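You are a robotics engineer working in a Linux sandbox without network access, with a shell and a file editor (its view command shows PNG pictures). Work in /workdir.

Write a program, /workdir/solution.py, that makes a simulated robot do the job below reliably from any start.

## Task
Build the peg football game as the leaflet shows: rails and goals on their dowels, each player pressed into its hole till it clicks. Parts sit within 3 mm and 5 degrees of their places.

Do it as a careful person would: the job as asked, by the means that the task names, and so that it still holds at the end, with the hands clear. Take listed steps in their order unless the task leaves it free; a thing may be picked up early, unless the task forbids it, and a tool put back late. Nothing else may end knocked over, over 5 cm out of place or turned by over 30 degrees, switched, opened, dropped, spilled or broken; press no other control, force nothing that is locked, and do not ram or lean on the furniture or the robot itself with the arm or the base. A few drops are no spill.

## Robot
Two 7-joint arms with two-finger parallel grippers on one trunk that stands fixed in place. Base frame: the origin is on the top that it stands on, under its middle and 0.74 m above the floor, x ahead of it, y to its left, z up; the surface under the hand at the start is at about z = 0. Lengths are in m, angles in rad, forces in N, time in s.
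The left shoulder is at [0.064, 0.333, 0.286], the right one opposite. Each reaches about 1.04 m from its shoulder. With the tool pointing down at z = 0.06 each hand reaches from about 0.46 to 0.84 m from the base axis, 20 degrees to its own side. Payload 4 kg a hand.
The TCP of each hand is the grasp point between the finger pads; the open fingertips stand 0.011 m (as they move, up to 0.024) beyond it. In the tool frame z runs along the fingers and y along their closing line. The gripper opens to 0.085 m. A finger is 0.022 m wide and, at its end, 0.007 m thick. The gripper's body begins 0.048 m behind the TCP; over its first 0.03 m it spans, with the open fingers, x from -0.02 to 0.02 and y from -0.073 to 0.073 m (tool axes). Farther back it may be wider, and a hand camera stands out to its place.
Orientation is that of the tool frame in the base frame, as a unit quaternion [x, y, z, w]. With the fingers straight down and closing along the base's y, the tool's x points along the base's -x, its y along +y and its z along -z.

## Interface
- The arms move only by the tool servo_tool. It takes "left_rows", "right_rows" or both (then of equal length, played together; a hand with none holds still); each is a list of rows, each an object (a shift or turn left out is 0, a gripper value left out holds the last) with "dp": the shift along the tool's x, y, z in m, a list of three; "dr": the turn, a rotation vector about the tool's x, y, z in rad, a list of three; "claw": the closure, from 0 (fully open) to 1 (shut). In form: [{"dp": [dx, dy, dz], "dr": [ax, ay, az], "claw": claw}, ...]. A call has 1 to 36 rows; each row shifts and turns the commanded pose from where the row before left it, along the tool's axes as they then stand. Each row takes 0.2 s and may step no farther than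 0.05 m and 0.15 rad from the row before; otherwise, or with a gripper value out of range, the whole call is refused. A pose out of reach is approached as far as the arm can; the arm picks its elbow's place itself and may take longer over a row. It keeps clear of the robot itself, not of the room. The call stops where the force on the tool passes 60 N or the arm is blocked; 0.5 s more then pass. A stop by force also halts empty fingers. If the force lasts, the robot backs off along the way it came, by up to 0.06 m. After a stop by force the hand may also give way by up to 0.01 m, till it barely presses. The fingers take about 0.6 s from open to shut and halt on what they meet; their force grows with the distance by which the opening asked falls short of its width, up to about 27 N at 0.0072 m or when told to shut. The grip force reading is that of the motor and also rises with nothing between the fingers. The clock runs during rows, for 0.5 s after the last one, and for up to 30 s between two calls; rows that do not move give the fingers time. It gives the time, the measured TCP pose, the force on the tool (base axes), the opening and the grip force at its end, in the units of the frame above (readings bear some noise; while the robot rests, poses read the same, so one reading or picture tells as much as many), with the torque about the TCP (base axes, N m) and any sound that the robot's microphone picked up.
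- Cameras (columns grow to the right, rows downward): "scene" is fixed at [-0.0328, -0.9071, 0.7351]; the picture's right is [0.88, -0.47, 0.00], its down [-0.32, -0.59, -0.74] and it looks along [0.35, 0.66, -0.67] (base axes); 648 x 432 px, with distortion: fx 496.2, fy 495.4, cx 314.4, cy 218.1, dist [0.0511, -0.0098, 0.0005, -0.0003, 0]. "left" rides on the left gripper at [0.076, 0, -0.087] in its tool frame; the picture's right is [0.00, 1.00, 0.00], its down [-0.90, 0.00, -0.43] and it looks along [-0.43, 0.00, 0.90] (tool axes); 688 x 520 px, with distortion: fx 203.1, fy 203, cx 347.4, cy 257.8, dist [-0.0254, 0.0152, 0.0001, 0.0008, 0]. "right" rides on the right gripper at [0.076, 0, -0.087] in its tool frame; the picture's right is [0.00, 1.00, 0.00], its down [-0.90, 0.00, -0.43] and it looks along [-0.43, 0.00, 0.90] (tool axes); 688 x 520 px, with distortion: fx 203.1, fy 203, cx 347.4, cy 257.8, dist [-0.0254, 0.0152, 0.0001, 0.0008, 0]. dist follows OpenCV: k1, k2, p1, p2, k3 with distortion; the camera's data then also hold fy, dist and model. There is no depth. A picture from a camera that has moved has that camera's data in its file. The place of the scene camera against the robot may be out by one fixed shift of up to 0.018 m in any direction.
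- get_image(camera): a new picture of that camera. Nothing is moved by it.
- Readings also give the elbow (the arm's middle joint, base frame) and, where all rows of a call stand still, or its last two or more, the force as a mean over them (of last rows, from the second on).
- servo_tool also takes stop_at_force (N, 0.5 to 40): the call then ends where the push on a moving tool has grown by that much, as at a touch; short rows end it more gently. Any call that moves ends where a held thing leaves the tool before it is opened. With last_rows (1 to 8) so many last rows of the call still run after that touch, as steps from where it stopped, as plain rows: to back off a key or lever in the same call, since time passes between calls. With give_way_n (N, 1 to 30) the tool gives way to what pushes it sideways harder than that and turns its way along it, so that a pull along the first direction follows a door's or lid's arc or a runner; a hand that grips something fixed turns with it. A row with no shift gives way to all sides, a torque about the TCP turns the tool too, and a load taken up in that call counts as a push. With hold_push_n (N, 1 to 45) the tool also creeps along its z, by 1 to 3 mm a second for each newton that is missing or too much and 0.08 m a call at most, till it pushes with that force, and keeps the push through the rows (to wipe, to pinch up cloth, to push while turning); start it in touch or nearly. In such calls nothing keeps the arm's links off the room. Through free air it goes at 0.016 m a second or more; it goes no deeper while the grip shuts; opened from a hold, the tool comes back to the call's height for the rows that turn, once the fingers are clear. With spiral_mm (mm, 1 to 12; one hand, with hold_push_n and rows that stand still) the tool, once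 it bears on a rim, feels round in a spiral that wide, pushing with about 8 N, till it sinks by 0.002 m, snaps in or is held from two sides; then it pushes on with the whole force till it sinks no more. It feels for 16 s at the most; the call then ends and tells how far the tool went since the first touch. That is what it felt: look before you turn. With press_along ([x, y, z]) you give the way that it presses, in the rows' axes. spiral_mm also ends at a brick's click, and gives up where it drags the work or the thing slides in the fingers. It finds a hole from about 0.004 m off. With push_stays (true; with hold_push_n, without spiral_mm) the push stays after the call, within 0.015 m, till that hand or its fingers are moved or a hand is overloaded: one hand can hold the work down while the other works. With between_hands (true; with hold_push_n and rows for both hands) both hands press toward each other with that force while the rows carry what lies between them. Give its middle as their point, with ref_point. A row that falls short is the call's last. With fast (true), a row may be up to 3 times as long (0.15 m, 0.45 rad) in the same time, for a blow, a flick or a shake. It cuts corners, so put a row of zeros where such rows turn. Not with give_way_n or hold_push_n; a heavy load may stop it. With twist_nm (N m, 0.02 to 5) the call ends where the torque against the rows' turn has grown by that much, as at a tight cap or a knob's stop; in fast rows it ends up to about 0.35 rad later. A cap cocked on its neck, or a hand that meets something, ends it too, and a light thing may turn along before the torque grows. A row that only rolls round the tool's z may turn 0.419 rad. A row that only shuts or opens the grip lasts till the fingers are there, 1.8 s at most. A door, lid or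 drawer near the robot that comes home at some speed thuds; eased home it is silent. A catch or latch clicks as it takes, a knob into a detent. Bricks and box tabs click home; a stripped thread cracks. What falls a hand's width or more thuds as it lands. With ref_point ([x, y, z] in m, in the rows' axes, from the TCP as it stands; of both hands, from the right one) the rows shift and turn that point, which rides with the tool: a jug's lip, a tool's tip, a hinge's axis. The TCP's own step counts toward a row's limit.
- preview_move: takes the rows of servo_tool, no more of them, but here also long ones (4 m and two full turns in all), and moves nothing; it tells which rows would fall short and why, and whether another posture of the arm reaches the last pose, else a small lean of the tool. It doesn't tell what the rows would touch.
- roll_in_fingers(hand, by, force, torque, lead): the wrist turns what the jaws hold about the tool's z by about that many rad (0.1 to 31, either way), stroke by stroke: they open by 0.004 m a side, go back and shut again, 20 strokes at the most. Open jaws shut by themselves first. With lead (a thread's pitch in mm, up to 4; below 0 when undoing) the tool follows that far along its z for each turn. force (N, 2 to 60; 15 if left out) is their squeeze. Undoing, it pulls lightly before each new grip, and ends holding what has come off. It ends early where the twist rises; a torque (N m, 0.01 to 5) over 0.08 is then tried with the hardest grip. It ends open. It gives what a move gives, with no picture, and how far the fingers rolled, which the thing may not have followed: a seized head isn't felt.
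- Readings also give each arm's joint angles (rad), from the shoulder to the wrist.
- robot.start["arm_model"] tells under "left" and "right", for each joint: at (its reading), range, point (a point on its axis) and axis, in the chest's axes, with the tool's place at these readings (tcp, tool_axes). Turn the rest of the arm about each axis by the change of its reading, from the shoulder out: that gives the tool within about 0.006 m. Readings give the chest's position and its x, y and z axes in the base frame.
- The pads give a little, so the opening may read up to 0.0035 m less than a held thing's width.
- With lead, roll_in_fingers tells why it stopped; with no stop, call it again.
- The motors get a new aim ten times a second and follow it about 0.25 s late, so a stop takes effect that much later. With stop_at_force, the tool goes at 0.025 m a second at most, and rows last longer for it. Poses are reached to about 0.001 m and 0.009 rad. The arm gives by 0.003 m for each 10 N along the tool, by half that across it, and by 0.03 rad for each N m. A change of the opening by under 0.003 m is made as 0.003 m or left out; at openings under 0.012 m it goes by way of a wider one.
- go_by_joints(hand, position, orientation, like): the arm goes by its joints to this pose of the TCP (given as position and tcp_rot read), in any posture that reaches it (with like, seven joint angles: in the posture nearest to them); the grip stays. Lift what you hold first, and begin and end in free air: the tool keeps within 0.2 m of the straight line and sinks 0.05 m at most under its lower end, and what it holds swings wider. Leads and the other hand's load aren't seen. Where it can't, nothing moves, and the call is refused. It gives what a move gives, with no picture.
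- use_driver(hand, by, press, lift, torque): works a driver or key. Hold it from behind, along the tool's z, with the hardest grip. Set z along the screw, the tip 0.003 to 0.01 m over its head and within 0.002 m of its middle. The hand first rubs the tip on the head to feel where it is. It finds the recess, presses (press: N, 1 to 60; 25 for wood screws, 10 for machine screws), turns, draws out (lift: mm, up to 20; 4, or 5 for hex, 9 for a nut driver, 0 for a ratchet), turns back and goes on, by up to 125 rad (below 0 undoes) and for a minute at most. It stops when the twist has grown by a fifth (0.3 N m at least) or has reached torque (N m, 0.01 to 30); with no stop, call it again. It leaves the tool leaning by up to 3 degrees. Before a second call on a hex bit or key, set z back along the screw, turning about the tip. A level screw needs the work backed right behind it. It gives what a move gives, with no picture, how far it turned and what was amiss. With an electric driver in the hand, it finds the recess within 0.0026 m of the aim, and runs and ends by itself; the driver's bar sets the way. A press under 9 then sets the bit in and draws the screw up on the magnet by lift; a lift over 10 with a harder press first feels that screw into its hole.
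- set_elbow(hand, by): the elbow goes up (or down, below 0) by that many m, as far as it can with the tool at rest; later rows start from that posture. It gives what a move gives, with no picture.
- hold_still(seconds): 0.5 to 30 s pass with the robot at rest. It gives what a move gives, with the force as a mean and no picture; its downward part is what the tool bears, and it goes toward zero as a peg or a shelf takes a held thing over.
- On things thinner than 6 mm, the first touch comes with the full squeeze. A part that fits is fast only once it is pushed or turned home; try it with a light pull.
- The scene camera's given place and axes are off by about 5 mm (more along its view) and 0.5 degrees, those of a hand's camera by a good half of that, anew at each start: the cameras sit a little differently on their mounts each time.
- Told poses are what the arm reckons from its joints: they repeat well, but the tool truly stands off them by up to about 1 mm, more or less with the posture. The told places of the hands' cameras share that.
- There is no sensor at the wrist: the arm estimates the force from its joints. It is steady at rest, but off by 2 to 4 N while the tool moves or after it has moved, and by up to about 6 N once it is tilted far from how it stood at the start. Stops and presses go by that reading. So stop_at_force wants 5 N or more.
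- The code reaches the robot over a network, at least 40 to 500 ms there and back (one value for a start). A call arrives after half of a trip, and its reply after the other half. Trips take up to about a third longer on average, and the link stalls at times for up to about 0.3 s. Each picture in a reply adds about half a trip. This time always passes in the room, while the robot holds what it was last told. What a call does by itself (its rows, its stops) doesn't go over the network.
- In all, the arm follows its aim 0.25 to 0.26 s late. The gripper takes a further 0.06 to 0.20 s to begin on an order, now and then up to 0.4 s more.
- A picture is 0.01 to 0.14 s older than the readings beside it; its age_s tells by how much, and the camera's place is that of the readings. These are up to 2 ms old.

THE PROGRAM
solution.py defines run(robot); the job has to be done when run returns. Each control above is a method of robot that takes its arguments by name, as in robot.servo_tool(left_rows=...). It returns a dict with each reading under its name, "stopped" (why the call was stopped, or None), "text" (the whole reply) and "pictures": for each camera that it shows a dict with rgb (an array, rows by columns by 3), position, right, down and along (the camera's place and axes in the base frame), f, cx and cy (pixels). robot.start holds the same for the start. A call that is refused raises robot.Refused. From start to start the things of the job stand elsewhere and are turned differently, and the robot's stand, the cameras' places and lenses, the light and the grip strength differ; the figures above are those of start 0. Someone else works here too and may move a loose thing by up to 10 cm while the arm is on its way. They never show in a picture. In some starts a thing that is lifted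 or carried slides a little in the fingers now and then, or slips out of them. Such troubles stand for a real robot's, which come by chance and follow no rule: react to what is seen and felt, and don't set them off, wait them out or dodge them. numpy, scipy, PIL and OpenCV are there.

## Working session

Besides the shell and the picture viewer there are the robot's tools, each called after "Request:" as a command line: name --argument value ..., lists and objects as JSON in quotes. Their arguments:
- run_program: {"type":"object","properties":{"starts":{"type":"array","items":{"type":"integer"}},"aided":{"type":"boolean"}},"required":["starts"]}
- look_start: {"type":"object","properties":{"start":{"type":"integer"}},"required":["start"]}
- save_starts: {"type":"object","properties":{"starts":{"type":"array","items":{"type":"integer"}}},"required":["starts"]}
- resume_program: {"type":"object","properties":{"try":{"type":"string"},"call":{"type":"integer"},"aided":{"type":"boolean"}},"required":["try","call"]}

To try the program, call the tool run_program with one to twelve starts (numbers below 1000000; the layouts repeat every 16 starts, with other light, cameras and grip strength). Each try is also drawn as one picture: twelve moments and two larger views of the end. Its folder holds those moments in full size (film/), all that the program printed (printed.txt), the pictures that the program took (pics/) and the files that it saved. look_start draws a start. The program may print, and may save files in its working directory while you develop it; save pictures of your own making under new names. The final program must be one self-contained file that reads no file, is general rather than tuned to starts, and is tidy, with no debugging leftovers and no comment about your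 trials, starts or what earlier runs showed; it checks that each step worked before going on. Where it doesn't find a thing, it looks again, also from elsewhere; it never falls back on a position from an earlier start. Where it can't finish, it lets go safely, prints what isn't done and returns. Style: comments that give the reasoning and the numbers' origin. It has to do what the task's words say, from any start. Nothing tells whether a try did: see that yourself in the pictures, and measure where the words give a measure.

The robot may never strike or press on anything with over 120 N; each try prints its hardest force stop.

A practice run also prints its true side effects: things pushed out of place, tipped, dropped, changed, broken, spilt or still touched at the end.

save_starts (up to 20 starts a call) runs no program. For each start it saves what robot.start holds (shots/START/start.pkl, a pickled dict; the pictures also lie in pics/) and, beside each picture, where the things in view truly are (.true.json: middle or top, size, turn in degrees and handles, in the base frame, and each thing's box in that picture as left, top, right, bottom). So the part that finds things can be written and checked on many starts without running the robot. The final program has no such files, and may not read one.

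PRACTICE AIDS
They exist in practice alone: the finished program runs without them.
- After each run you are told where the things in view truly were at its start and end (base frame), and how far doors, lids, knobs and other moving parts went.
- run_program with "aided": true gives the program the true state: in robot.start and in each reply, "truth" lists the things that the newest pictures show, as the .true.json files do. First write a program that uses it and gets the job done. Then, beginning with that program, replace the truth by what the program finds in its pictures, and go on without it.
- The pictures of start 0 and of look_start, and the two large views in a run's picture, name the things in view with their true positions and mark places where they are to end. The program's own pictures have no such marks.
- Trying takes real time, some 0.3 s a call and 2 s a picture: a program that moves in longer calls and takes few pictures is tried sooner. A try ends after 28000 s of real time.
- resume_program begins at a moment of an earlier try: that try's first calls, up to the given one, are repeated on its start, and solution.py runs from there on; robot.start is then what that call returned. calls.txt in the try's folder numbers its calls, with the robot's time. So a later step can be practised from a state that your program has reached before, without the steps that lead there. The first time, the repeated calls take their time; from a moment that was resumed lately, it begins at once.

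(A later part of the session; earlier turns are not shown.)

```bash
cd /workdir && cat src/h_job.py && cat ed.py && cat build.py
```

```text
# ------------------------------------------------------------------------------------------------
# The job
# ------------------------------------------------------------------------------------------------
ATTEMPTS = 10                                   # a fallen part may take three grips, and each may miss
POOR = 13.0                                     # more than standing a player up and seating it costs
TOLERANCE = 3 * MM                              # from the task


class Builder:
    def __init__(self, robot):
        self.robot = robot
        self.arms = [Arm(robot, "right"), Arm(robot, "left")]
        self.arm = None                         # the one at work; the other is parked
        self.scene = Scene()
        self.load = None                        # the part in the hand
        self.losses = []                        # shapes and spots of the parts that went missing
        self.sought = None                      # the shape of one that has not been looked for yet
        self.dropped = False
        self.vain = collections.Counter()       # searches of the whole table that found nothing
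        self.board_lost = True
        self.first_views = [arm.view_of(robot.start["pictures"][arm.name]) for arm in self.arms]

    # ---- looking ----

    def use(self, arm):
        for other in self.arms:
            if other is not arm:
                other.park()
        self.arm = arm

    def sweep(self):
        """Pictures of the whole table, from three directions about each shoulder."""
        for arm in sorted(self.arms, key=lambda a: a is not self.arm):
            for azimuth in np.array([0.0, -0.75, 0.75]) * np.sign(arm.shoulder[1]):
                self.use(arm)
                spot = arm.shoulder + (0.26 * np.cos(azimuth), 0.26 * np.sin(azimuth), -0.07)
                arm.travel(hand_at(spot, azimuth), gap=FULL_GAP)
                yield arm.look()

    def overviews(self, spot):
        """Pictures from 0.19 m over a spot, which then lies amid what the open fingers leave in
        sight, with a whole side rail around it. Up to three, from headings far apart."""
        headings, room = np.radians(np.arange(0, 360, 20)), self.scene.room()

        def options(arm):
            out = (spot - arm.shoulder) * (1, 1, 0)
            middle = (arm.shoulder + unit(out) * np.clip(norm(out), 0.22, 0.6)) * (1, 1, 0) + 0.19 * UP
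            tools = np.array([hand_at(middle, heading) for heading in headings])
            costs = pose_costs(arm, room, tools, FULL_GAP) + 20 * norm((middle - spot)[:2])
            return np.median(costs) + 0.7 * (arm is not self.arm), arm, tools, costs

        _, arm, tools, costs = min(map(options, self.arms), key=lambda option: option[0])
        self.calibrate(arm)
        costs += 0.1 * np.abs(wrap(headings - yaw_of(arm.tool @ DOWN)))
        taken = []
        for i in np.argsort(costs):
            if costs[i] < IMPOSSIBLE and all(abs(wrap(headings[i] - h)) > 1.6 for h in taken) and arm.can_follow([tools[i]]):
                taken.append(headings[i])
                arm.travel(tools[i], gap=FULL_GAP)
                yield arm.look()

    def find_the_board(self):
        """In the first pictures, or later where it was; then all over the table."""
        near = self.first_views[::-1] if self.scene.board is None else self.overviews(self.scene.board[:3, 3])
        for view in itertools.chain(near, self.sweep()):
            board = find_board(view, BOARD_TOP)
            if board is not None:
                self.scene.board, self.board_lost = board, False
                return
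        raise Trouble("the board is not to be seen")

    def board_in(self, view):
        """Measures the board anew; someone may have moved it."""
        board = fit_board(view, self.scene.board)
        if board is None and not self.load:
            board = find_board(view, BOARD_TOP)
        if board is None:
            self.board_lost = True
            raise Trouble("the board is not where it was")
        self.scene.board = board
        return board

    def calibrate(self, arm):
        """Before an arm's first work: pictures of the board from three headings tell the camera's
        sideways place on the hand; two heights and the board's known level tell the rest."""
        self.use(arm)
        if arm.calibrated or self.board_lost:
            return
        views, boards = [], []
        middle = self.scene.board[:3, 3]
        out = unit((middle - arm.shoulder) * (1, 1, 0))
        azimuth = np.arctan2(out[1], out[0])
        for turn, along, height in ((1.6, 0.03, 0.15), (0, -0.03, 0.19), (0, 0, 0.1), (-1.6, 0.03, 0.15)):
            spot = middle + along * out + height * UP
            arm.travel(arm.raised(hand_at(spot, azimuth + turn), 0), gap=FULL_GAP)
            views.append(arm.look())
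            boards.append(self.board_in(views[-1]))
        mount, board, miss = calibrate(views, boards)
        if miss > 0.8:
            raise Trouble("the board moved while it was measured")
        arm.mount, arm.calibrated, self.scene.board = mount, True, board

    def leads(self, kin):
        """Spots at which parts of these kinds may be: where one went missing, where they were laid
        out, where pictures of the whole table seem to show some, and at last a grid all around."""
        scene = self.scene
        lost = [spot for shape, spot in self.losses[::-1] if shape in kin][:2]
        homes = [T[:3, 3] for shape, T in scene.homes if shape in kin]
        yield from lost
        if homes:
            yield np.mean(homes, 0)
        for view in () if lost else itertools.chain(self.first_views, self.sweep()):
            spots = [T[:3, 3] for shape in kin if scene.missing(shape) for T in sightings(view, shape)]
            spots = [spot for spot in spots if not over_block(scene.board, BOARD_HALF + 0.01, spot)]
            if spots:
                yield np.median(spots, 0)
        middle = (lost + homes + [scene.board[:3, 3]])[0]
        grid = [np.array([x, y, 0]) for x in (0.1, 0.3, 0.5) for y in steps(-0.7, 0.7, 0.2) if np.hypot(x, y) > 0.2]
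        yield from sorted(grid, key=lambda spot: norm(spot - middle))[:10]

    def look_at(self, spot, kin):
        """Notes the parts of these kinds around a spot. Returns spots that want a closer look."""
        scene, views = self.scene, []
        for view in self.overviews(spot):
            views.append(view)
            # A lying player can pass for a standing one, so after a fall the lying are sought first.
            if len(views) > 1 and not self.dropped:
                scene.take_stock(views, kin)
                if not any(map(scene.missing, kin)):
                    break
        if len(views) < 2:
            return []
        hints = scene.note_strays(views, kin) if self.losses and any(map(scene.missing, kin)) else []
        if any(map(scene.missing, kin)):
            scene.take_stock(views, kin)
        # A part that has moved may lie against a tray's rim.
        if self.losses:
            scene.note_trays(views)
        return [hint for hint in hints if norm((hint - spot)[:2]) > 0.06]

    def look_for(self, shape):
        """Looks until the loose parts of a kind are all known, and if it can, those that lie among them."""
        kin = [other for other in SHAPES.values() if other.sort == shape.sort]
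        if self.vain[shape] >= 2 or not self.scene.missing(shape):
            return
        for spot in self.leads(kin):
            for hint in self.look_at(spot, kin)[:1]:
                if self.scene.missing(shape):
                    self.look_at(hint, kin)
            if not self.scene.missing(shape):
                return
        self.vain[shape] += 1

    def miss(self, shape, spot):
        self.losses.append((shape, spot))
        self.sought = shape

    def lose(self, part, why):
        """Forgets where a part is; the next search begins where it was."""
        self.scene.loose.remove(part)
        self.miss(part.shape, part.middle)
        raise Trouble(f"the {part.shape.name} {why}")

    # ---- taking a part ----

    def options(self, parts, ways):
        """The best hands and grips that take one of these parts and have a way on; if all are poor, also
        the pushes that free one. What has been tried before on a part as it lies comes last."""
        scene, options = self.scene, []
        ways = {hold: way for hold, way in ways.items() if way.cost < np.inf}

        def offer(cost, arm, grip, part, T, way):
            cost += way.cost + grip.cost + 0.7 * (arm is not self.arm) + scene.tries(part) + 2 * scene.tries(part, grip)
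            if cost < 2 * IMPOSSIBLE:
                options.append((cost, arm, grip, part, T, way))

        for part in parts:
            room = scene.room(part)
            for (arm, grip), way in ways.items():
                (cost,), (T,) = best_turns(arm, grip, room, part.shape, [part.T], taking=True)
                offer(cost, arm, grip, part, T, way)
        if ways and all(option[0] > POOR for option in options):
            for part in [part for part in parts if not (part.shape.sort == "player" and upright(part.T))]:
                for arm, push, way in shoves(scene, self.arms, part, ways):
                    offer(0, arm, push, part, part.T, way)
        return sorted(options, key=lambda option: option[0])[:20]

    def plans(self, place):
        """Carries that help to fill a place: a stray part first, as it may lie in the way, unless it keeps
        failing; then one that was laid out; and if none can be gripped, a neighbour that bars it is moved."""
        scene = self.scene
        parts, straight = scene.parts(place.shape), straight_ways(scene, self.arms, place)
        strays = sorted((part for part in parts if part.stray), key=scene.tries)
        laid_out = [part for part in parts if not part.stray]
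        if strays and scene.tries(strays[0]) >= 3:
            yield from self.options([part for part in laid_out if scene.tries(part) < 3], straight)
        for part in strays:
            ways = ways_by_stops(scene, self.arms, part, straight)
            if part.shape.sort == "rail":
                ways.update(ways_by_hand_over(self.arms, part.shape, ways))
            yield from self.options([part], ways)
        yield from self.options(laid_out, straight)
        for other in list(scene.loose):
            if any(other is not part and spaces(other.balls, part.balls).min() < 0.04 for part in parts):
                yield from self.options([other], ways_by_stops(scene, self.arms, other))

    def choose(self, place):
        """The first plan that the robot can follow: the part, with its grip and turned as it is to be taken, and its way."""
        for cost, arm, grip, part, T, way in self.plans(place):
            self.use(arm)
            if arm.can_follow([T @ grip.tool, way.T @ grip.tool]):
                note("plan", place.name, arm.name, round(cost, 2), T[:3, 3] / MM, "grip", grip.kind, grip.opening, "tilts", np.degrees([tilt_of(X @ grip.tool @ DOWN) for X in (T, way.T)]).round(), "headings", np.degrees([yaw_of(X @ grip.tool @ DOWN) for X in (T, way.T)]).round(), "to", "place" if way.place else ("hand" if way.taker else "stop", way.T[:3, 3] / MM, round(np.degrees(tilt_of(way.T)))))  #DEV
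                self.scene.tried.append((part.middle, grip.kind))
                part.T, part.grip = T, grip
                return part, way
        raise Trouble("no grip reaches both the part and its place" if self.scene.parts(place.shape)
                      else "no such part is to be seen")

    def look_from_above(self, tool):
        """A pose for a picture before a grip, best with the camera right over the work: with the
        picture from the grip itself, that gives two directions about 35 degrees apart."""
        arm, (heading, _) = self.arm, heading_and_tilt(tool)
        level = flat(tool[0, 3], tool[1, 3], max(CARRY_LEVEL, tool[2, 3] + 0.07), heading)
        shifts = ((-CAMERA_AHEAD, 0, 0), (-0.04, 0.06, 0), (-0.04, -0.06, 0), (0, 0.07, 0), (0, -0.07, 0), (0, 0, 0))
        poses = np.array([arm.raised(hand_at(apply(level, s), heading), 0) for s in shifts])
        costs = arm.strain(poses) + self.scene.room().crowding(poses, arm.gap) + 0.1 * np.arange(len(poses))
        costs += 15 * (poses[:, 2, 3] - CARRY_LEVEL) + 3 * ramp(norm(poses[:, :2, 3] - arm.shoulder[:2]), 0.2, 0.15)
        for i in np.argsort(costs):
            if arm.can_follow([poses[i]]):
                return poses[i]
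        raise Trouble("no pose to look at it is in reach")

    def confirm(self, part):
        """Looks whether a part and its neighbours still stand where they were, and measures them anew."""
        view, before = self.arm.look(), part.T
        best = seek_near(view, part.shape, part.T)
        note("confirm", (best.T[:3, 3] - part.T[:3, 3]) / MM, round(best.share, 2), best.count)  #DEV
        if not part.shows(view, best):
            self.lose(part, "is not where it was")
        part.update(best.T, view)
        if part.T[:3, 0] @ before[:3, 0] < 0:
            raise Trouble("the goal faces the other way")
        tool = part.T @ part.grip.tool
        for other in list(self.scene.loose):
            if other is not part and norm(other.balls[:, :2] - tool[:2, 3]).min() < 0.06:
                best = seek_near(view, other.shape, other.T)
                note("neighbour", other.shape.name, round(best.share, 2), best.count) if best.share < 0.6 else None  #DEV
                if best.share > 0.7 and best.count > 30:
                    other.update(best.T, view)
                elif best.share < 0.35 and best.count > 30 and self.scene.tries(part) == 1:
                    self.lose(other, "next to it is not where it was")
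        if self.scene.room(part).crowding(tool[None], part.grip.opening)[0] > IMPOSSIBLE:
            raise Trouble(f"the {part.shape.name} has too little room for this grip")
        return view

    def take(self, part):
        """Grips a part and lifts it. Someone may move it at any time, so it is looked at from above,
        just over its top and between the fingers."""
        arm, shape, grip = self.arm, part.shape, part.grip

        def hover():
            return part.T @ pose((shape.height + 6 * MM) * grip.up) @ grip.tool

        def refit(views, T, shift, rise, tilt=0.0):
            return fit(views, shape, T, resting(shape, T, shift * MM, rise * MM, tilt), (2.5, 1.5))

        arm.travel(self.look_from_above(part.T @ grip.tool), gap=grip.opening)
        views = [self.confirm(part)]
        arm.travel(hover(), level=0)
        views.append(self.confirm(part))
        if grip.seats and not part.faced:
            arm.travel(arm.raised(hand_at(part.T[:3, 3] + 0.086 * UP, yaw_of(hover() @ DOWN)), 0), level=0)
            self.confirm(part)
            arm.travel(hover(), level=0)
        # Two directions tell its height, and how a fallen one leans; if by under 2 mm, it lies level.
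< truncated lines 279-398 >
...    note("set down", (arm.tool[:3, 3] - tool[:3, 3]) / MM, arm.force)  #DEV
        if part.shape.sort == "player" and not part.stray and arm.tool[2, 3] > tool[2, 3] + ENGAGE / 2:
            arm.feel_for_hole()
        arm.let_go(part.grip.opening)
        self.load, part.T = None, T
        self.scene.loose.append(part)
        arm.go([shifted(arm.aim, part.shape.height * UP)], step=0.01)

    def hand_over(self, way):
        """Passes the held rail to the other hand, and returns that hand's way."""
        giver, part = self.arm, self.load
        taker, grip, turn, onward = way.taker
        meeting, given = way.T @ inv(part.held), part.grip
        self.bring(self.level(meeting), level=meeting[2, 3])
        giver.go([meeting])
        T = giver.tool @ part.held @ turn
        far, near = (T @ pose(distance * UP) @ grip.tool for distance in (0.12, 0.035))
        taker.travel(far, level=far[2, 3], gap=40 * MM)
        try:
            taker.go([near])
            # It may have slid and turned between the giver's pads.
            pads = apply(inv(T) @ giver.tool, (0, 0, 0.012))
            poses = [T @ about(pads, flat(0, y, 0, yaw)) for y in steps(-10, 10, 1) * MM for yaw in steps(-0.15, 0.15, 0.015)]
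            best = seek([taker.look()], part.shape, poses, (2 * MM, MM, MM, 0.01, 0.01, 0.01))
            note("offered", (inv(T) @ best.T)[:3, 3] / MM, np.degrees(turn_of(inv(T) @ best.T)), round(best.share, 2), best.count)  #DEV
            if best.share < 0.55:
                raise Trouble("the rail is not where it was offered")
            taker.go([best.T @ pose(0.025 * UP) @ grip.tool])
            taker.lower(best.T @ grip.tool)
            if not self.shut_on(taker, part, grip, best.T):
                raise Trouble("the other hand did not get hold of the rail")
        except Trouble:
            taker.play([far])
            raise
        self.arm = taker
        stops = self.scene.stops(part) or [levelled(part.T, UP)]
        costs, turned = best_turns(taker, grip, self.scene.room(), part.shape, stops)
        part.T = turned[costs.argmin()]             # where it goes if it has to be put back
        giver.let_go(40 * MM)
        giver.go([shifted(giver.aim, 0.1 * way.T[:3, :3] @ given.up)], step=0.02)
        giver.park()
        taker.go([self.level(taker.aim)])
        return onward

    # ---- putting it in ----

    def put(self, place, seat):
        """Feels the held part onto its dowels or into its hole, pushes it down and lets go."""
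        arm, part, shape = self.arm, self.load, place.shape
        player, side_rail = shape.sort == "player", shape.name == "side rail"

        def measure(shift=0.0):
            view = arm.look()
            self.in_hand(view)
            return self.board_in(view) @ seat @ flat(shift, 0, 0) @ inv(part.held)

        # An end rail sits only 2.5 mm behind its goal, so it comes down 5 mm farther out.
        out = 5 * MM * unit(self.scene.board[:3, :3] @ seat[:3, 3]) * (shape.name == "end rail")
        # A side rail meets the end rails' tops before its dowels.
        left = shape.height if side_rail else ENGAGE
        self.bring(arm.raised(shifted(self.scene.board @ seat @ inv(part.held), out), CARRY_LEVEL))
        arm.lower(shifted(measure(), out + (left + 6 * MM) * UP))
        # It has just 0.5 mm of play at each end; if it catches there, it is tried a little along itself.
        shifts = iter(np.array([1.2, -1.2, 2.4, -2.4]) * MM if side_rail else ())
        shift, misses, arm.clicked = 0.0, 0, False
        while True:
            home = measure(shift)
            arm.settle(shifted(home, (left + 4 * MM) * UP), apply(part.held, shape.joints))
            arm.push_down(left + 8 * MM, 6, 1.5 * MM)
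            left = arm.tool[2, 3] - home[2, 3]
            note("stage 1", (arm.tool[:3, 3] - home[:3, 3]) / MM, arm.force, arm.clicked, arm.reply[arm.name + "_ft_torque"])  #DEV
            # A peg sticks as soon as its chamfer is in; the dowels are a sliding fit.
            if left < (ENGAGE - 1.4 * MM if player else 3 * MM):
                break
            further = next(shifts, None) if left > ENGAGE + MM else None
            shift, misses = (shift, misses + 1) if further is None else (further, misses)
            if misses >= 2 and further is None:
                arm.feel_for_hole()
                left = arm.tool[2, 3] - home[2, 3]
                note("after spiral", (arm.tool[:3, 3] - home[:3, 3]) / MM)  #DEV
                if left < (ENGAGE - 1.4 * MM if player else 7 * MM):
                    break
            if misses >= 4:
                raise Trouble(f"the {shape.name} does not go in")
            arm.rise(5 * MM)
        if player:
            arm.press_straight(home, 25, -1.5 * MM)      # the pads slip beyond about 20 N
        elif left > 1.5 * MM:
            arm.push_down(left + 6 * MM, 12)
            note("stage 2", (arm.tool[:3, 3] - home[:3, 3]) / MM, arm.force, arm.clicked)  #DEV
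        arm.let_go(part.grip.opening)
        self.load, place.filled = None, True
        place.done = place.clicked = player and arm.clicked

    def pressing_pose(self, place, spot):
        """The shut fingertips on a spot, with the hand that can get there. A leaning tool touches
        it with the tips' low edge."""
        options = [(heading, lean) for lean in LEANS for heading in np.radians(np.arange(0, 360, 15))]
        tools = [hand_at(spot, heading, lean)
                 @ pose((-np.sign(lean) * (FINGER_HALF - 0.5 * MM) * (abs(lean) > 0.2), 0, -tip_reach(0)))
                 for heading, lean in options]
        for arm in sorted(self.arms, key=lambda a: a is not self.arm):
            extra = [6 * lean ** 2 + 0.1 * abs(wrap(heading - yaw_of(arm.tool @ DOWN))) for heading, lean in options]
            costs = pose_costs(arm, self.scene.room(place), tools, 0) + extra
            for i in np.argsort(costs)[:60:4]:
                if costs[i] < IMPOSSIBLE:
                    self.use(arm)
                    if arm.can_follow([tools[i]]):
                        note("pressing pose", arm.name, np.degrees(options[i]), round(costs[i], 2))  #DEV
                        return tools[i]
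        raise Trouble("no hand reaches its top")

    def lean_of(self, place):
        """How far the head of a player that is not yet home stands beside its place."""
        view = self.arm.look()
        seat, leans = self.board_in(view) @ place.seat, np.radians(steps(-8, 8, 2))
        poses = [seat @ about(place.shape.joints[0], pose(z * UP, (a, b, 0)))
                 for z in steps(0, 10, 1) * MM for a in leans for b in leans]
        best = seek([view], place.shape, poses, (0.4 * MM, 0.4 * MM, 2 * MM, 0.04, 0.04, 0.005))
        note("seat", (inv(seat) @ best.T)[:3, 3] / MM, np.degrees(turn_of(inv(seat) @ best.T)), round(best.share, 2), best.count)  #DEV
        return (apply(best.T, place.shape.tops[0]) - apply(seat, place.shape.tops[0])) * (1, 1, 0) * (best.share > 0.6)

    def press(self, place, top):
        """Presses a part home with the shut fingertips, which take more force than the pads' friction.
        Returns how far its top then stands above where it should be."""
        loose_peg = place.shape.sort == "player" and not place.clicked
        # A player that leans is met where its head is, and drawn upright.
        off = self.lean_of(place) if loose_peg else np.zeros(3)
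        home = self.pressing_pose(place, apply(self.scene.board @ place.seat, top))
        arm = self.arm
        arm.go([arm.raised(arm.aim, 0.11)])
        arm.travel(shifted(home, off + 0.016 * UP), level=0.11, gap=0)
        arm.clicked = False
        if loose_peg:
            arm.settle(shifted(home, off + 0.012 * UP), np.zeros((1, 3)))
            arm.push_down(0.018, 6)
            arm.press_straight(pose(np.append(arm.tool[:2, 3] - off[:2], home[2, 3])), 45, -2 * TOLERANCE)
            place.clicked = arm.clicked
        else:
            arm.push_down(0.024, 15, 2 * MM)
        height = arm.tool[2, 3] - home[2, 3]
        note("pressed", (arm.tool[:3, 3] - home[:3, 3]) / MM, arm.force, arm.clicked)  #DEV
        arm.go([shifted(home, 0.02 * UP)])
        return height

    def secure(self, place):
        """Presses a part home and feels whether it sits. One that doesn't counts as loose again."""
        heights = [self.press(place, top) for top in place.shape.tops]
        player = place.shape.sort == "player"
        if min(heights) < -1.5 * TOLERANCE or max(heights) > TOLERANCE and not player:
            place.filled = place.clicked = False
            self.miss(place.shape, apply(self.scene.board, place.seat[:3, 3]))
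            raise Trouble("it does not sit on its place")
        # One that stands right down under the full push has clicked unheard, amid some other sound.
        place.clicked |= max(heights) < MM
        if player and not place.clicked:
            raise Trouble("it has not clicked yet")
        place.done = True

    # ---- the whole ----

    def recover(self):
        """Brings the hands and the knowledge of the scene in order after a step that went wrong."""
        arm, part = self.arm, self.load
        for other in self.arms:
            other.back_off()
        if part and arm.gap < part.grip.width - PADS_GIVE:
            note("DROPPED", part.shape.name, arm.tool[:3, 3] / MM)  #DEV
            self.load, self.dropped = None, True
            self.miss(part.shape, apply(arm.tool, part.held[:3, 3]))
            arm.go([arm.raised(arm.aim, CARRY_LEVEL)])
        elif part:
            self.use(arm)
            arm.rise(0.016, step=0.005)
            self.set_down(part.T)
        if arm and arm.wound_up:
            arm.park()
        if self.board_lost:
            self.find_the_board()
        if self.sought:
            shape, self.sought = self.sought, None
            self.look_for(shape)

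    def attempt(self, name, action, *arguments):
        """Runs an action from an orderly state; a trouble is printed and left to the next attempt."""
        try:
            self.recover()
            action(*arguments)
        except (Trouble, self.robot.Refused) as trouble:
            print(f"{name}: {trouble}")

    def carry(self, place):
        """Brings a part to a place, or one stop nearer to it."""
        if not self.scene.parts(place.shape):
            self.look_for(place.shape)
        part, way = self.choose(place)
        arm, board = self.arm, self.scene.board
        if way.taker:
            self.calibrate(way.taker[0])
        self.calibrate(arm)
        if isinstance(part.grip, Push):
            return self.shove(part, way)
        self.take(part)
        if way.taker:
            way = self.hand_over(way)
        if way.place:
            self.put(place, inv(board) @ way.T)
        else:
            part.stray = True
            self.set_down(way.T)

    def fill(self, place):
        # A player that slipped as it went in may already stick in its hole.
        for part in self.scene.parts(place.shape):
            off = apply(inv(self.scene.board @ place.seat), part.T[:3, 3])
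            if place.shape.sort == "player" and upright(part.T) and norm(off[:2]) < TOLERANCE and off[2] < 0.7 * ENGAGE:
                self.scene.loose.remove(part)
                place.filled = True
        if not place.filled:
            self.carry(place)
        if place.filled and not place.done:
            self.secure(place)

    def build(self):
        """The leaflet's steps in their order. A place that keeps failing waits till the others of
        its step are filled; the next step begins only when this one is whole."""
        for step in self.scene.steps:
            for place in 2 * step:
                for _ in range(ATTEMPTS):
                    if not place.done:
                        self.attempt(place.name, self.fill, place)
            if not all(place.done for place in step):
                return False
        return True

    def inspect(self):
        """Looks over the whole game once more. A part that no picture bears out will be felt for."""
        doubtful = self.scene.places
        for view in self.overviews(self.scene.board[:3, 3]):
            board = self.board_in(view)
            fits = {place: fit([view], place.shape, board @ place.seat, (MM, MM, MM, 0, 0, 0.01)) for place in doubtful}
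            note("inspect", *[f"{f.share:.2f}/{f.count}/{norm(f.T[:3, 3] - apply(board, p.seat[:3, 3])) / MM:.1f}" for p, f in fits.items()])  #DEV
            doubtful = [place for place, best in fits.items() if best.share < 0.5 or best.count < 30
                        or norm(best.T[:3, 3] - apply(board, place.seat[:3, 3])) > 2 * MM]
            if not doubtful:
                break
        for place in doubtful:
            place.done = False

    def finish(self):
        """Puts back what the hand still holds, or else lowers it where it is; takes both hands away."""
        for _ in range(3):
            try:
                if self.load:
                    self.recover()
                for arm in self.arms:
                    arm.back_off()
                    arm.park()
                return
            except (Trouble, self.robot.Refused) as trouble:
                print(trouble)
                if self.load:
                    self.arm.push_down(self.arm.tool[2, 3], 6, 4 * MM)
                    self.arm.set_gap(self.load.grip.opening)
                    self.load = None


def run(robot):
    robot = Log(robot)  #DEV
    builder = Builder(robot)
    hook(builder); nudging(builder)  #DEV
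    try:
        for shape in reversed(SHAPES.values()):
            builder.attempt(f"the {shape.name}s", builder.look_for, shape)
        if builder.build():
            builder.attempt("the last look", builder.inspect)
            builder.build()
    finally:
        builder.finish()
        robot.save()  #DEV
    undone = [place.name for place in builder.scene.places if not place.done]
    print("Not done: " + "; ".join(undone) if undone else "The game is built.")
def sub(f,a,b):
    f='src/'+f; s=open(f).read(); assert s.count(a)==1,(f,s.count(a),a); open(f,'w').write(s.replace(a,b))
def cut(f,a,z,b):
    """replace from the start of a up to (not including) z; z None: to the end"""
    f='src/'+f; s=open(f).read(); assert s.count(a)==1,(f,s.count(a),a); i=s.index(a); j=len(s) if z is None else s.index(z,i+1); open(f,'w').write(s[:i]+b+s[j:])
import glob,sys
final='final' in sys.argv
out=''
for f in sorted(glob.glob('src/*.py')):
    if final and 'z_dev' in f: continue
    for l in open(f):
        if final and l.rstrip().endswith('#DEV'): continue
        out+=l
drops=[a[6:] for a in sys.argv if a.startswith('drops=')]
out=out.replace('__DROPS__',drops[0] if drops else '[]')
nud=[a[7:] for a in sys.argv if a.startswith('nudges=')]
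out=out.replace('__NUDGES__',nud[0] if nud else '[]')
open('solution.py','w').write(out); compile(out,'solution.py','exec'); print(len(out.splitlines()),'lines')
```

```bash
cd /workdir && cat src/c_shapes.py
```

```text
# ------------------------------------------------------------------------------------------------
# Shapes: contour points and their directions, given the eye and "up" in the shape's own frame
# ------------------------------------------------------------------------------------------------
def segment(a, b, spacing):
    """Points along a straight edge; they keep off its ends, where other edges meet it."""
    a, b = np.array(a, float), np.array(b, float)
    n = max(2, int(norm(b - a) / spacing))
    return a + (b - a) * ((np.arange(n) + 1.0) / (n + 1))[:, None], np.tile(unit(b - a), (n, 1))


def arc(middle, radius, angles, e1=(1, 0, 0), e2=(0, 1, 0)):
    c, s = np.cos(angles)[:, None], np.sin(angles)[:, None]
    return np.asarray(middle) + radius * (c * e1 + s * e2), c * e2 - s * e1


def joined(pieces):
    return np.vstack([p[0] for p in pieces]), np.vstack([p[1] for p in pieces])


class Pitch:
    """The board's white lines."""
    reaches = (7 * MM, 3 * MM, 2 * MM)
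    measure = staticmethod(find_lines)

    def __init__(self):
        (X, Y), pieces = PITCH_HALF, []
        for s in (-1, 1):
            for (x0, y0), (x1, y1) in (((-X, s * Y), (0, s * Y)), ((X, s * Y), (0, s * Y)),
                                       ((s * X, -Y), (s * X, Y)), ((0, s * CIRCLE), (0, s * Y)),
                                       ((s * BOX_FRONT, -BOX_HALF), (s * BOX_FRONT, BOX_HALF)),
                                       ((s * BOX_FRONT, BOX_HALF), (s * X, BOX_HALF)),
                                       ((s * BOX_FRONT, -BOX_HALF), (s * X, -BOX_HALF))):
                pieces.append(segment((x0, y0, 0), (x1, y1, 0), 5 * MM))
        pieces.append(segment((0, -CIRCLE, 0), (0, CIRCLE, 0), 5 * MM))
        pieces.append(arc((0, 0, 0), CIRCLE, np.radians(np.r_[-75:76:10, 105:256:10])))
        self.points, self.along = joined(pieces)

    def contour(self, eye, up):
        return self.points, self.along


def rolled(degrees, z, yaw=0.0):
    """Poses of a part that is rolled about x, through the point z mm above its base."""
    return [pose(turn=(roll, 0, 0)) @ flat(0, 0, -z * MM, yaw) for roll in np.radians(degrees)]


class Player:
    """A turned figure. Its frame lies in the face that sits on the board; the peg is below.

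    Every part has `joints` (the points that meet the board first), `tops` (where to press it),
    `turns` (that leave it the same), `boxes` (that it fills), `balls` (x, y, z, radius; they stand for it
    as an obstacle) and a `lever` (about half its length). Sightings less than `apart` are of one part.

    A fallen part is found by its `marks`: strips that it shows from above, each with its size in
    mm, its colour and the ways the part may lie under it. A strip's ends may differ in height by
    `slope`. `patches` are points that show its colours, and `sure` is a share of the contour that
    fits on shadows, prints and other things stay under.
    """
    sort, apart, lever, slope, sure = "player", 20 * MM, 20 * MM, 0, 0.68
    reaches = (3.5, 2.5, 1.5)
    measure = staticmethod(find_edges)
    radius, shorts, shoulder, head, head_radius = np.array([7.5, 8, 20.7, 27.3, 5.6]) * MM
    height = head + head_radius

    def __init__(self, colour):
        self.name, self.colour = colour + " player", colour
        self.joints = np.array([[0, 0, -ENGAGE]])
        self.tops = np.array([[0, 0, self.height]])
        self.turns = np.radians(np.arange(0, 360, 15))
        self.boxes = np.array([((-r, -r, low), (r, r, high)) for r, low, high in ((4, -10, 0), (7.5, 0, 21), (5, 21, 33))]) * MM
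        self.balls = np.array([[0, 0, -6, 4], [0, 0, 7, 7.5], [0, 0, 16, 7.5], [0, 0, 25.4, 7.5]]) * MM
        self.marks = [((15, 8), "white", rolled([-90, 90, -60, 60], 4)), ((14, 14), colour, rolled([0], 20))]

    def patches(self, T):
        if tilt_of(T) < 0.6:
            return [(self.colour, np.outer([15, 18, 21], MM * UP))]
        return [(self.colour, np.outer([12, 15, 18], MM * UP)), ("white", np.outer([3, 5], MM * UP))]

    def right_way_up(self, T):
        """Of the poses that look alike, the one for which the grips are made: its x points down."""
        return T @ flat(0, 0, 0, np.arctan2(-T[2, 1], -T[2, 0]))

    def contour(self, eye, up):
        if np.hypot(eye[0], eye[1]) < 0.2 * eye[2]:
            return arc((0, 0, self.shoulder), self.radius, np.radians(np.arange(0, 360, 10)))
        facing = np.arctan2(eye[1], eye[0])
        front = facing + np.radians(np.arange(-60, 61, 12))
        pieces = [arc((0, 0, z), self.radius, front) for z in (0, self.shorts, self.shoulder)]
        for x, y, _ in arc((0, 0, 0), self.radius, facing + np.array([-1.5, 1.5]))[0]:
            pieces.append(segment((x, y, 0), (x, y, self.shoulder), 2.2 * MM))
        sight = unit(eye - self.head * UP)
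        side = unit(np.cross(sight, UP + 1e-6))
        pieces.append(arc(self.head * UP, self.head_radius, np.radians(np.arange(0, 181, 12)),
                          side, np.cross(side, sight)))
        return joined(pieces)


class Blocks:
    """A part made of boxes, with two upright holes for dowels. Its frame lies in its underside."""
    reaches = (4, 2.5, 1.5)
    measure = staticmethod(find_edges)
    hole_radius = 3.35 * MM

    def __init__(self, boxes, holes, spacing):
        self.boxes = np.array(boxes, float) * MM
        self.holes = np.array(holes, float) * MM
        self.joints = self.holes * (1, 1, 0)
        self.size = self.boxes[0, 1] - self.boxes[0, 0]
        self.height, self.lever = self.size[2], norm(self.joints[0])
        self.balls = np.array([(*middle, 4 * MM) for box in self.boxes for middle in itertools.product(
            *[np.linspace(lo + 4 * MM, hi - 4 * MM, int((hi - lo) / 0.012) + 1) for lo, hi in box.T])])
        pieces, faces = [], []
        for middles, side in ((self.holes, UP), (self.joints, -UP)):
            pieces += [arc(middle, self.hole_radius, np.radians(np.arange(0, 360, 30))) for middle in middles]
            faces += [side, side]
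        for box in self.boxes:
            for face in itertools.product((-1, 0, 1), repeat=3):
                if face.count(0) == 1:
                    ends = np.where(face, np.where(np.array(face) > 0, box[1], box[0]), box)
                    pieces.append(segment(*ends, min(spacing, norm(ends[1] - ends[0]) / 5)))
                    faces.append(face)
        self.points, self.along = joined(pieces)
        self.faces = np.repeat(faces, [len(points) for points, _ in pieces], 0)

    def contour(self, eye, up):
        # The edges of a face that lies on the ground drown in the contact shadow.
        seen = (self.faces * up).min(1) > -0.9
        seen &= ~behind_boxes(eye, self.points, self.boxes + np.array([[0.3], [-0.3]]) * MM)
        return self.points[seen], self.along[seen]


class Goal(Blocks):
    name, sort, colour, turns = "goal", "goal", "white", [0]
    apart, slope, sure = 20 * MM, 8 * MM, 0.72

    def __init__(self):
        super().__init__([((-11, -32, 0), (11, 32, 40)), ((-8, 31, 0), (8, 46, 8)), ((-8, -46, 0), (8, -31, 8))],
                         [(0, -39, 8), (0, 39, 8)], 3 * MM)
        self.tops = self.height * UP[None]
        self.marks = [((60, width), "white", rolled(range(0, 360, 20), 20, np.pi / 2)) for width in (24, 42)]

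    def patches(self, T):
        return [("white", np.array(list(itertools.product((-7, 7), (-29, 29), (6, 34)))) * MM)]

    def right_way_up(self, T):
        return T


class HeldGoal(Goal):
    """A goal in the air, known to have its mouth toward -x: its lower edges show, and so does the frame
    of the mouth, 4 mm thick. Without that, a fit may take the crossbar's lower edge for the roof's."""

    def contour(self, eye, up):
        x = np.sign(eye[0])
        edges = [((8 * x, 32 * y, 0), (8 * x, 46 * y, 0)) for y in (-1, 1)]
        if x > 0:
            edges += [((11, -32, 0), (11, 32, 0))]
        else:
            edges += [((-11, -28, 36), (-11, 28, 36))]
            edges += [((-11, 28 * y, 0), end) for y in (-1, 1) for end in ((-11, 28 * y, 36), (-11, 32 * y, 0))]
        return joined([super().contour(eye, up)] + [segment(*np.array(edge) * MM, 3 * MM) for edge in edges])


class Rail(Blocks):
    sort, colour, turns = "rail", "wood", [0, np.pi]
    apart, slope, sure = 13 * MM, 60 * MM, 0.8

    def __init__(self, name, end, hole):
        super().__init__([((-end, -7, 0), (end, 7, 20))], [(-hole, 0, 20), (hole, 0, 20)], 6 * MM)
        self.name, self.tops = name, self.holes
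        self.marks = [((2 * end - 20, width), "brown", rolled(range(0, 180, 20), 10)) for width in (14, 20)]

    def patches(self, T):
        return [("brown", np.array([(x * self.size[0], 0, 10 * MM) for x in np.linspace(-0.47, 0.47, 12)]))]

    def right_way_up(self, T):
        """Its holes go right through, so top and underside look alike."""
        return T @ pose(self.height * UP, (np.pi, 0, 0)) if T[2, 2] < 0 else T


def balls_of(shape, T):
    return np.column_stack([apply(T, shape.balls[:, :3]), shape.balls[:, 3]])


def rim_balls(floor, half):
    """A tray's rim, 4 mm thick, as a row of balls along its top."""
    ends = [np.append((half - 2 * MM) * signs, TRAY_RIM - TRAY_FLOOR - 2.5 * MM) for signs in ((1, 1), (1, -1), (-1, -1), (-1, 1))]
    points = apply(floor, joined([segment(ends[i - 1], ends[i], 6 * MM) for i in range(4)])[0])
    return np.column_stack([points, np.full(len(points), 2.5 * MM)])


def spaces(a, b):
    """How far each of one set of balls is from the nearest of another."""
    return (norm(a[:, None, :3] - b[:, :3]) - a[:, None, 3] - b[:, 3]).min(1, initial=1.0)


PITCH, HELD_GOAL = Pitch(), HeldGoal()
SHAPES = {shape.name: shape for shape in (Player("red"), Player("blue"), Goal(),
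                                          Rail("end rail", 110, 75), Rail("side rail", 150.5, 110))}
```

```bash
cd /workdir && sed -n 275,402p src/h_job.py
```

```text
            self.confirm(part)
            arm.travel(hover(), level=0)
        # Two directions tell its height, and how a fallen one leans; if by under 2 mm, it lies level.
        part.T = refit(views, part.T, 2, 2, 0.05 * part.stray).T
        note("refit", part.T[:3, 3] / MM, np.degrees(np.arccos(min(1, part.T[2, :3] @ grip.up))).round(1)) if part.stray else None  #DEV
        if norm((part.T[:3, :3] @ grip.up)[:2]) * shape.lever < 2 * MM:
            part.T = refit(views, levelled(part.T, grip.up), 1, 1).T
        arm.settle(hover(), np.zeros((1, 3)), 1.2 * MM)
        short = 0.0
        if arm.play([part.T @ grip.tool], step=0.005, stop_at_force=8):
            # Beside a fallen part, the fingertips may touch the ground just before they are there.
            short = max(arm.tool[2, 3] - (part.T @ grip.tool)[2, 3], 0) + 1.5 * MM
            note("short", short / MM)  #DEV
            if short > 4 * MM * part.stray:
                self.scene.tried.append((part.middle, grip.kind))
                self.lose(part, "cannot be reached: the fingers met something")
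            arm.rise(1.5 * MM)
        view = arm.look()
        both = refit([views[0], view], part.T, 2, 1)
        close = fit([view], shape, both.T, resting(shape, both.T, MM, 0), (1.5,))
        note("both", (both.T[:3, 3] - part.T[:3, 3]) / MM, round(both.share, 2), round(close.share, 2), close.count, both.T[:3, 3] / MM, (close.T[:3, 3] - both.T[:3, 3]) / MM)  #DEV
        if not part.shows(view, close):
            self.lose(part, "moved")
        part.T = close.T
        if not short:
            arm.settle(part.T @ grip.tool, np.zeros((1, 3)), 1.0 * MM)
        if not self.shut_on(arm, part, grip, part.T):
            self.lose(part, "is not between the fingers")
        self.scene.loose.remove(part)
        self.load = part
        arm.rise(0.016, step=0.005)
        if shape.sort == "rail":
            # A drooping rail would sweep over the board, so its hold is checked before it is carried.
            high = arm.raised(arm.aim, CARRY_LEVEL)
            arm.go([high, arm.raised(self.level(high), 0)])
            if not self.in_hand(arm.look()) and self.scene.tries(part) < 4:
                raise Trouble("the rail has sagged in the fingers")

    def shove(self, part, way):
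        """Slides a part along with the shut fingers. It may roll or swerve, so it is looked for anew."""
        arm, move = self.arm, way.T[:3, 3] - part.T[:3, 3]
        arm.travel(self.look_from_above(part.T @ part.grip.tool), gap=28 * MM)
        self.confirm(part)
        start, on_top = part.T @ part.grip.tool, part.grip.on_top
        above = shifted(start, (0.008 if on_top else 0.03) * UP)
        arm.travel(shifted(start, 0.03 * UP), level=0, gap=0)
        arm.settle(above, np.zeros((1, 3)), 1.2 * MM)
        if on_top:
            # The stop leaves the arm barely touching; 1.5 mm more make 5 N.
            ready = arm.push_down(0.013, 5) and not arm.play([shifted(arm.aim, -1.5 * MM * UP)])
        else:
            ready = not arm.play([start], step=0.005, stop_at_force=8)
        if ready:
            arm.play([shifted(arm.aim, move)], step=0.004, stop_at_force=8)
        note("shoved", (arm.tool[:3, 3] - start[:3, 3]) / MM, move / MM, arm.force)  #DEV
        part.T = shifted(part.T, (arm.tool[:3, 3] - start[:3, 3]) * (1, 1, 0))
        free = shifted(arm.aim, 4 * MM * (UP if on_top else -unit(move)))
        arm.play([free, shifted(free, 0.04 * UP)], step=0.01)
        self.lose(part, "had to be pushed to where it can be gripped")

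    def shut_on(self, arm, part, grip, T):
        """Shuts the fingers on a part at the pose T, and tells whether they hold it, and not a tray's
        rim (3 mm) along with it; if not, they open again."""
        arm.set_gap(0)
        note("gripped", arm.gap / MM, arm.force, (inv(arm.tool) @ T)[:3, 3] / MM)  #DEV
        if not -PADS_GIVE < arm.gap - grip.width < 1.5 * MM:
            arm.set_gap(grip.opening)
            return False
        # The closing fingers have centred the part and squared it to their pads.
        planned = inv(grip.tool)
        part.grip, part.held = grip, shifted(planned, (inv(arm.tool) @ T - planned)[:3, 3] * (1, 0, 1))
        return True

    def level(self, tool):
        """The tool's pose turned so that the held part hangs level."""
        return levelled(tool, self.load.held[:3, :3] @ self.load.grip.up)

    def in_hand(self, view):
        """Measures the held part in the tool's frame, and tells whether it is held well. It may have
        slid down the pads, and turned between them. One camera can hardly tell a player's slide from
        a shift toward the fingers' far side, nor see a rail's height and pitch; so small changes
        count as shifts, large ones as slides, and a rail is left to level itself on the dowels."""
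        arm, part = self.arm, self.load
        shape, T = part.shape, arm.tool @ part.held
        if arm.gap < part.grip.width - PADS_GIVE:
            raise Trouble(f"the {shape.name} slipped out of the fingers")
        if not part.grip.seats:
            return True
        if shape.sort == "rail":
            best = fit([view], shape, T, (0.2 * MM, 0.4 * MM, 3 * MM, 0, 0.03, 0.005), (2.5, 1.5))
            change = inv(T) @ best.T
            new = T @ flat(0, change[1, 3], 0, yaw_of(change))
            well = best.share > 0.5 and tilt_of(change) < 0.07
        else:
            pads = apply(inv(part.held), (0, 0, 0.012))
            poses = [T @ about(pads, pose(-slide * UP, (0, pitch, 0)))
                     for slide in steps(-1, 14, 1) * MM for pitch in np.radians(steps(-12, 12, 3))]
            best = seek([view], shape, poses, (0.4 * MM, 0.4 * MM, 3 * MM, 0.005, 0.03, 0.005))
            if abs(best.T[2, 3] - T[2, 3]) < 1.3 * MM:
                level = shifted(best.T, (T[2, 3] - best.T[2, 3]) * UP)
                best = fit([view], shape, level, (MM, 0.4 * MM, 0.3 * MM, 0.005, 0.02, 0.005), (2, 1.5))
            new, well = best.T, best.share > 0.6
        change = inv(T) @ best.T  #DEV
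        note("in hand", change[:3, 3] / MM, np.degrees(turn_of(change)), round(best.share, 2), best.count, arm.gap / MM, "" if well else "BAD")  #DEV
        if best.share > 0.6:
            part.held = inv(arm.tool) @ new
        return well

    def bring(self, goal, level=CARRY_LEVEL):
        """Travels with the held part."""
        arm, load = self.arm, balls_of(self.load.shape, self.load.held)[:, :3]
        way = self.scene.room().swerved(arm.route(arm.aim, goal, arm.roll, level)[0], load)
        arm.go([*arm.raised(way, 0), goal])

    def set_down(self, T):
        """Sets the held part down in a pose, by feel."""
        arm, part = self.arm, self.load
        self.bring(arm.raised(T @ inv(part.held), CARRY_LEVEL))
        self.in_hand(arm.look())
        tool = T @ inv(part.held)
        if not arm.play([shifted(tool, 0.014 * UP), shifted(tool, 3 * MM * UP)], step=0.004, stop_at_force=6):
            arm.push_down(8 * MM, 5)
        note("set down", (arm.tool[:3, 3] - tool[:3, 3]) / MM, arm.force)  #DEV
        if part.shape.sort == "player" and not part.stray and arm.tool[2, 3] > tool[2, 3] + ENGAGE / 2:
            arm.feel_for_hole()
        arm.let_go(part.grip.opening)
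        self.load, part.T = None, T
        self.scene.loose.append(part)
```

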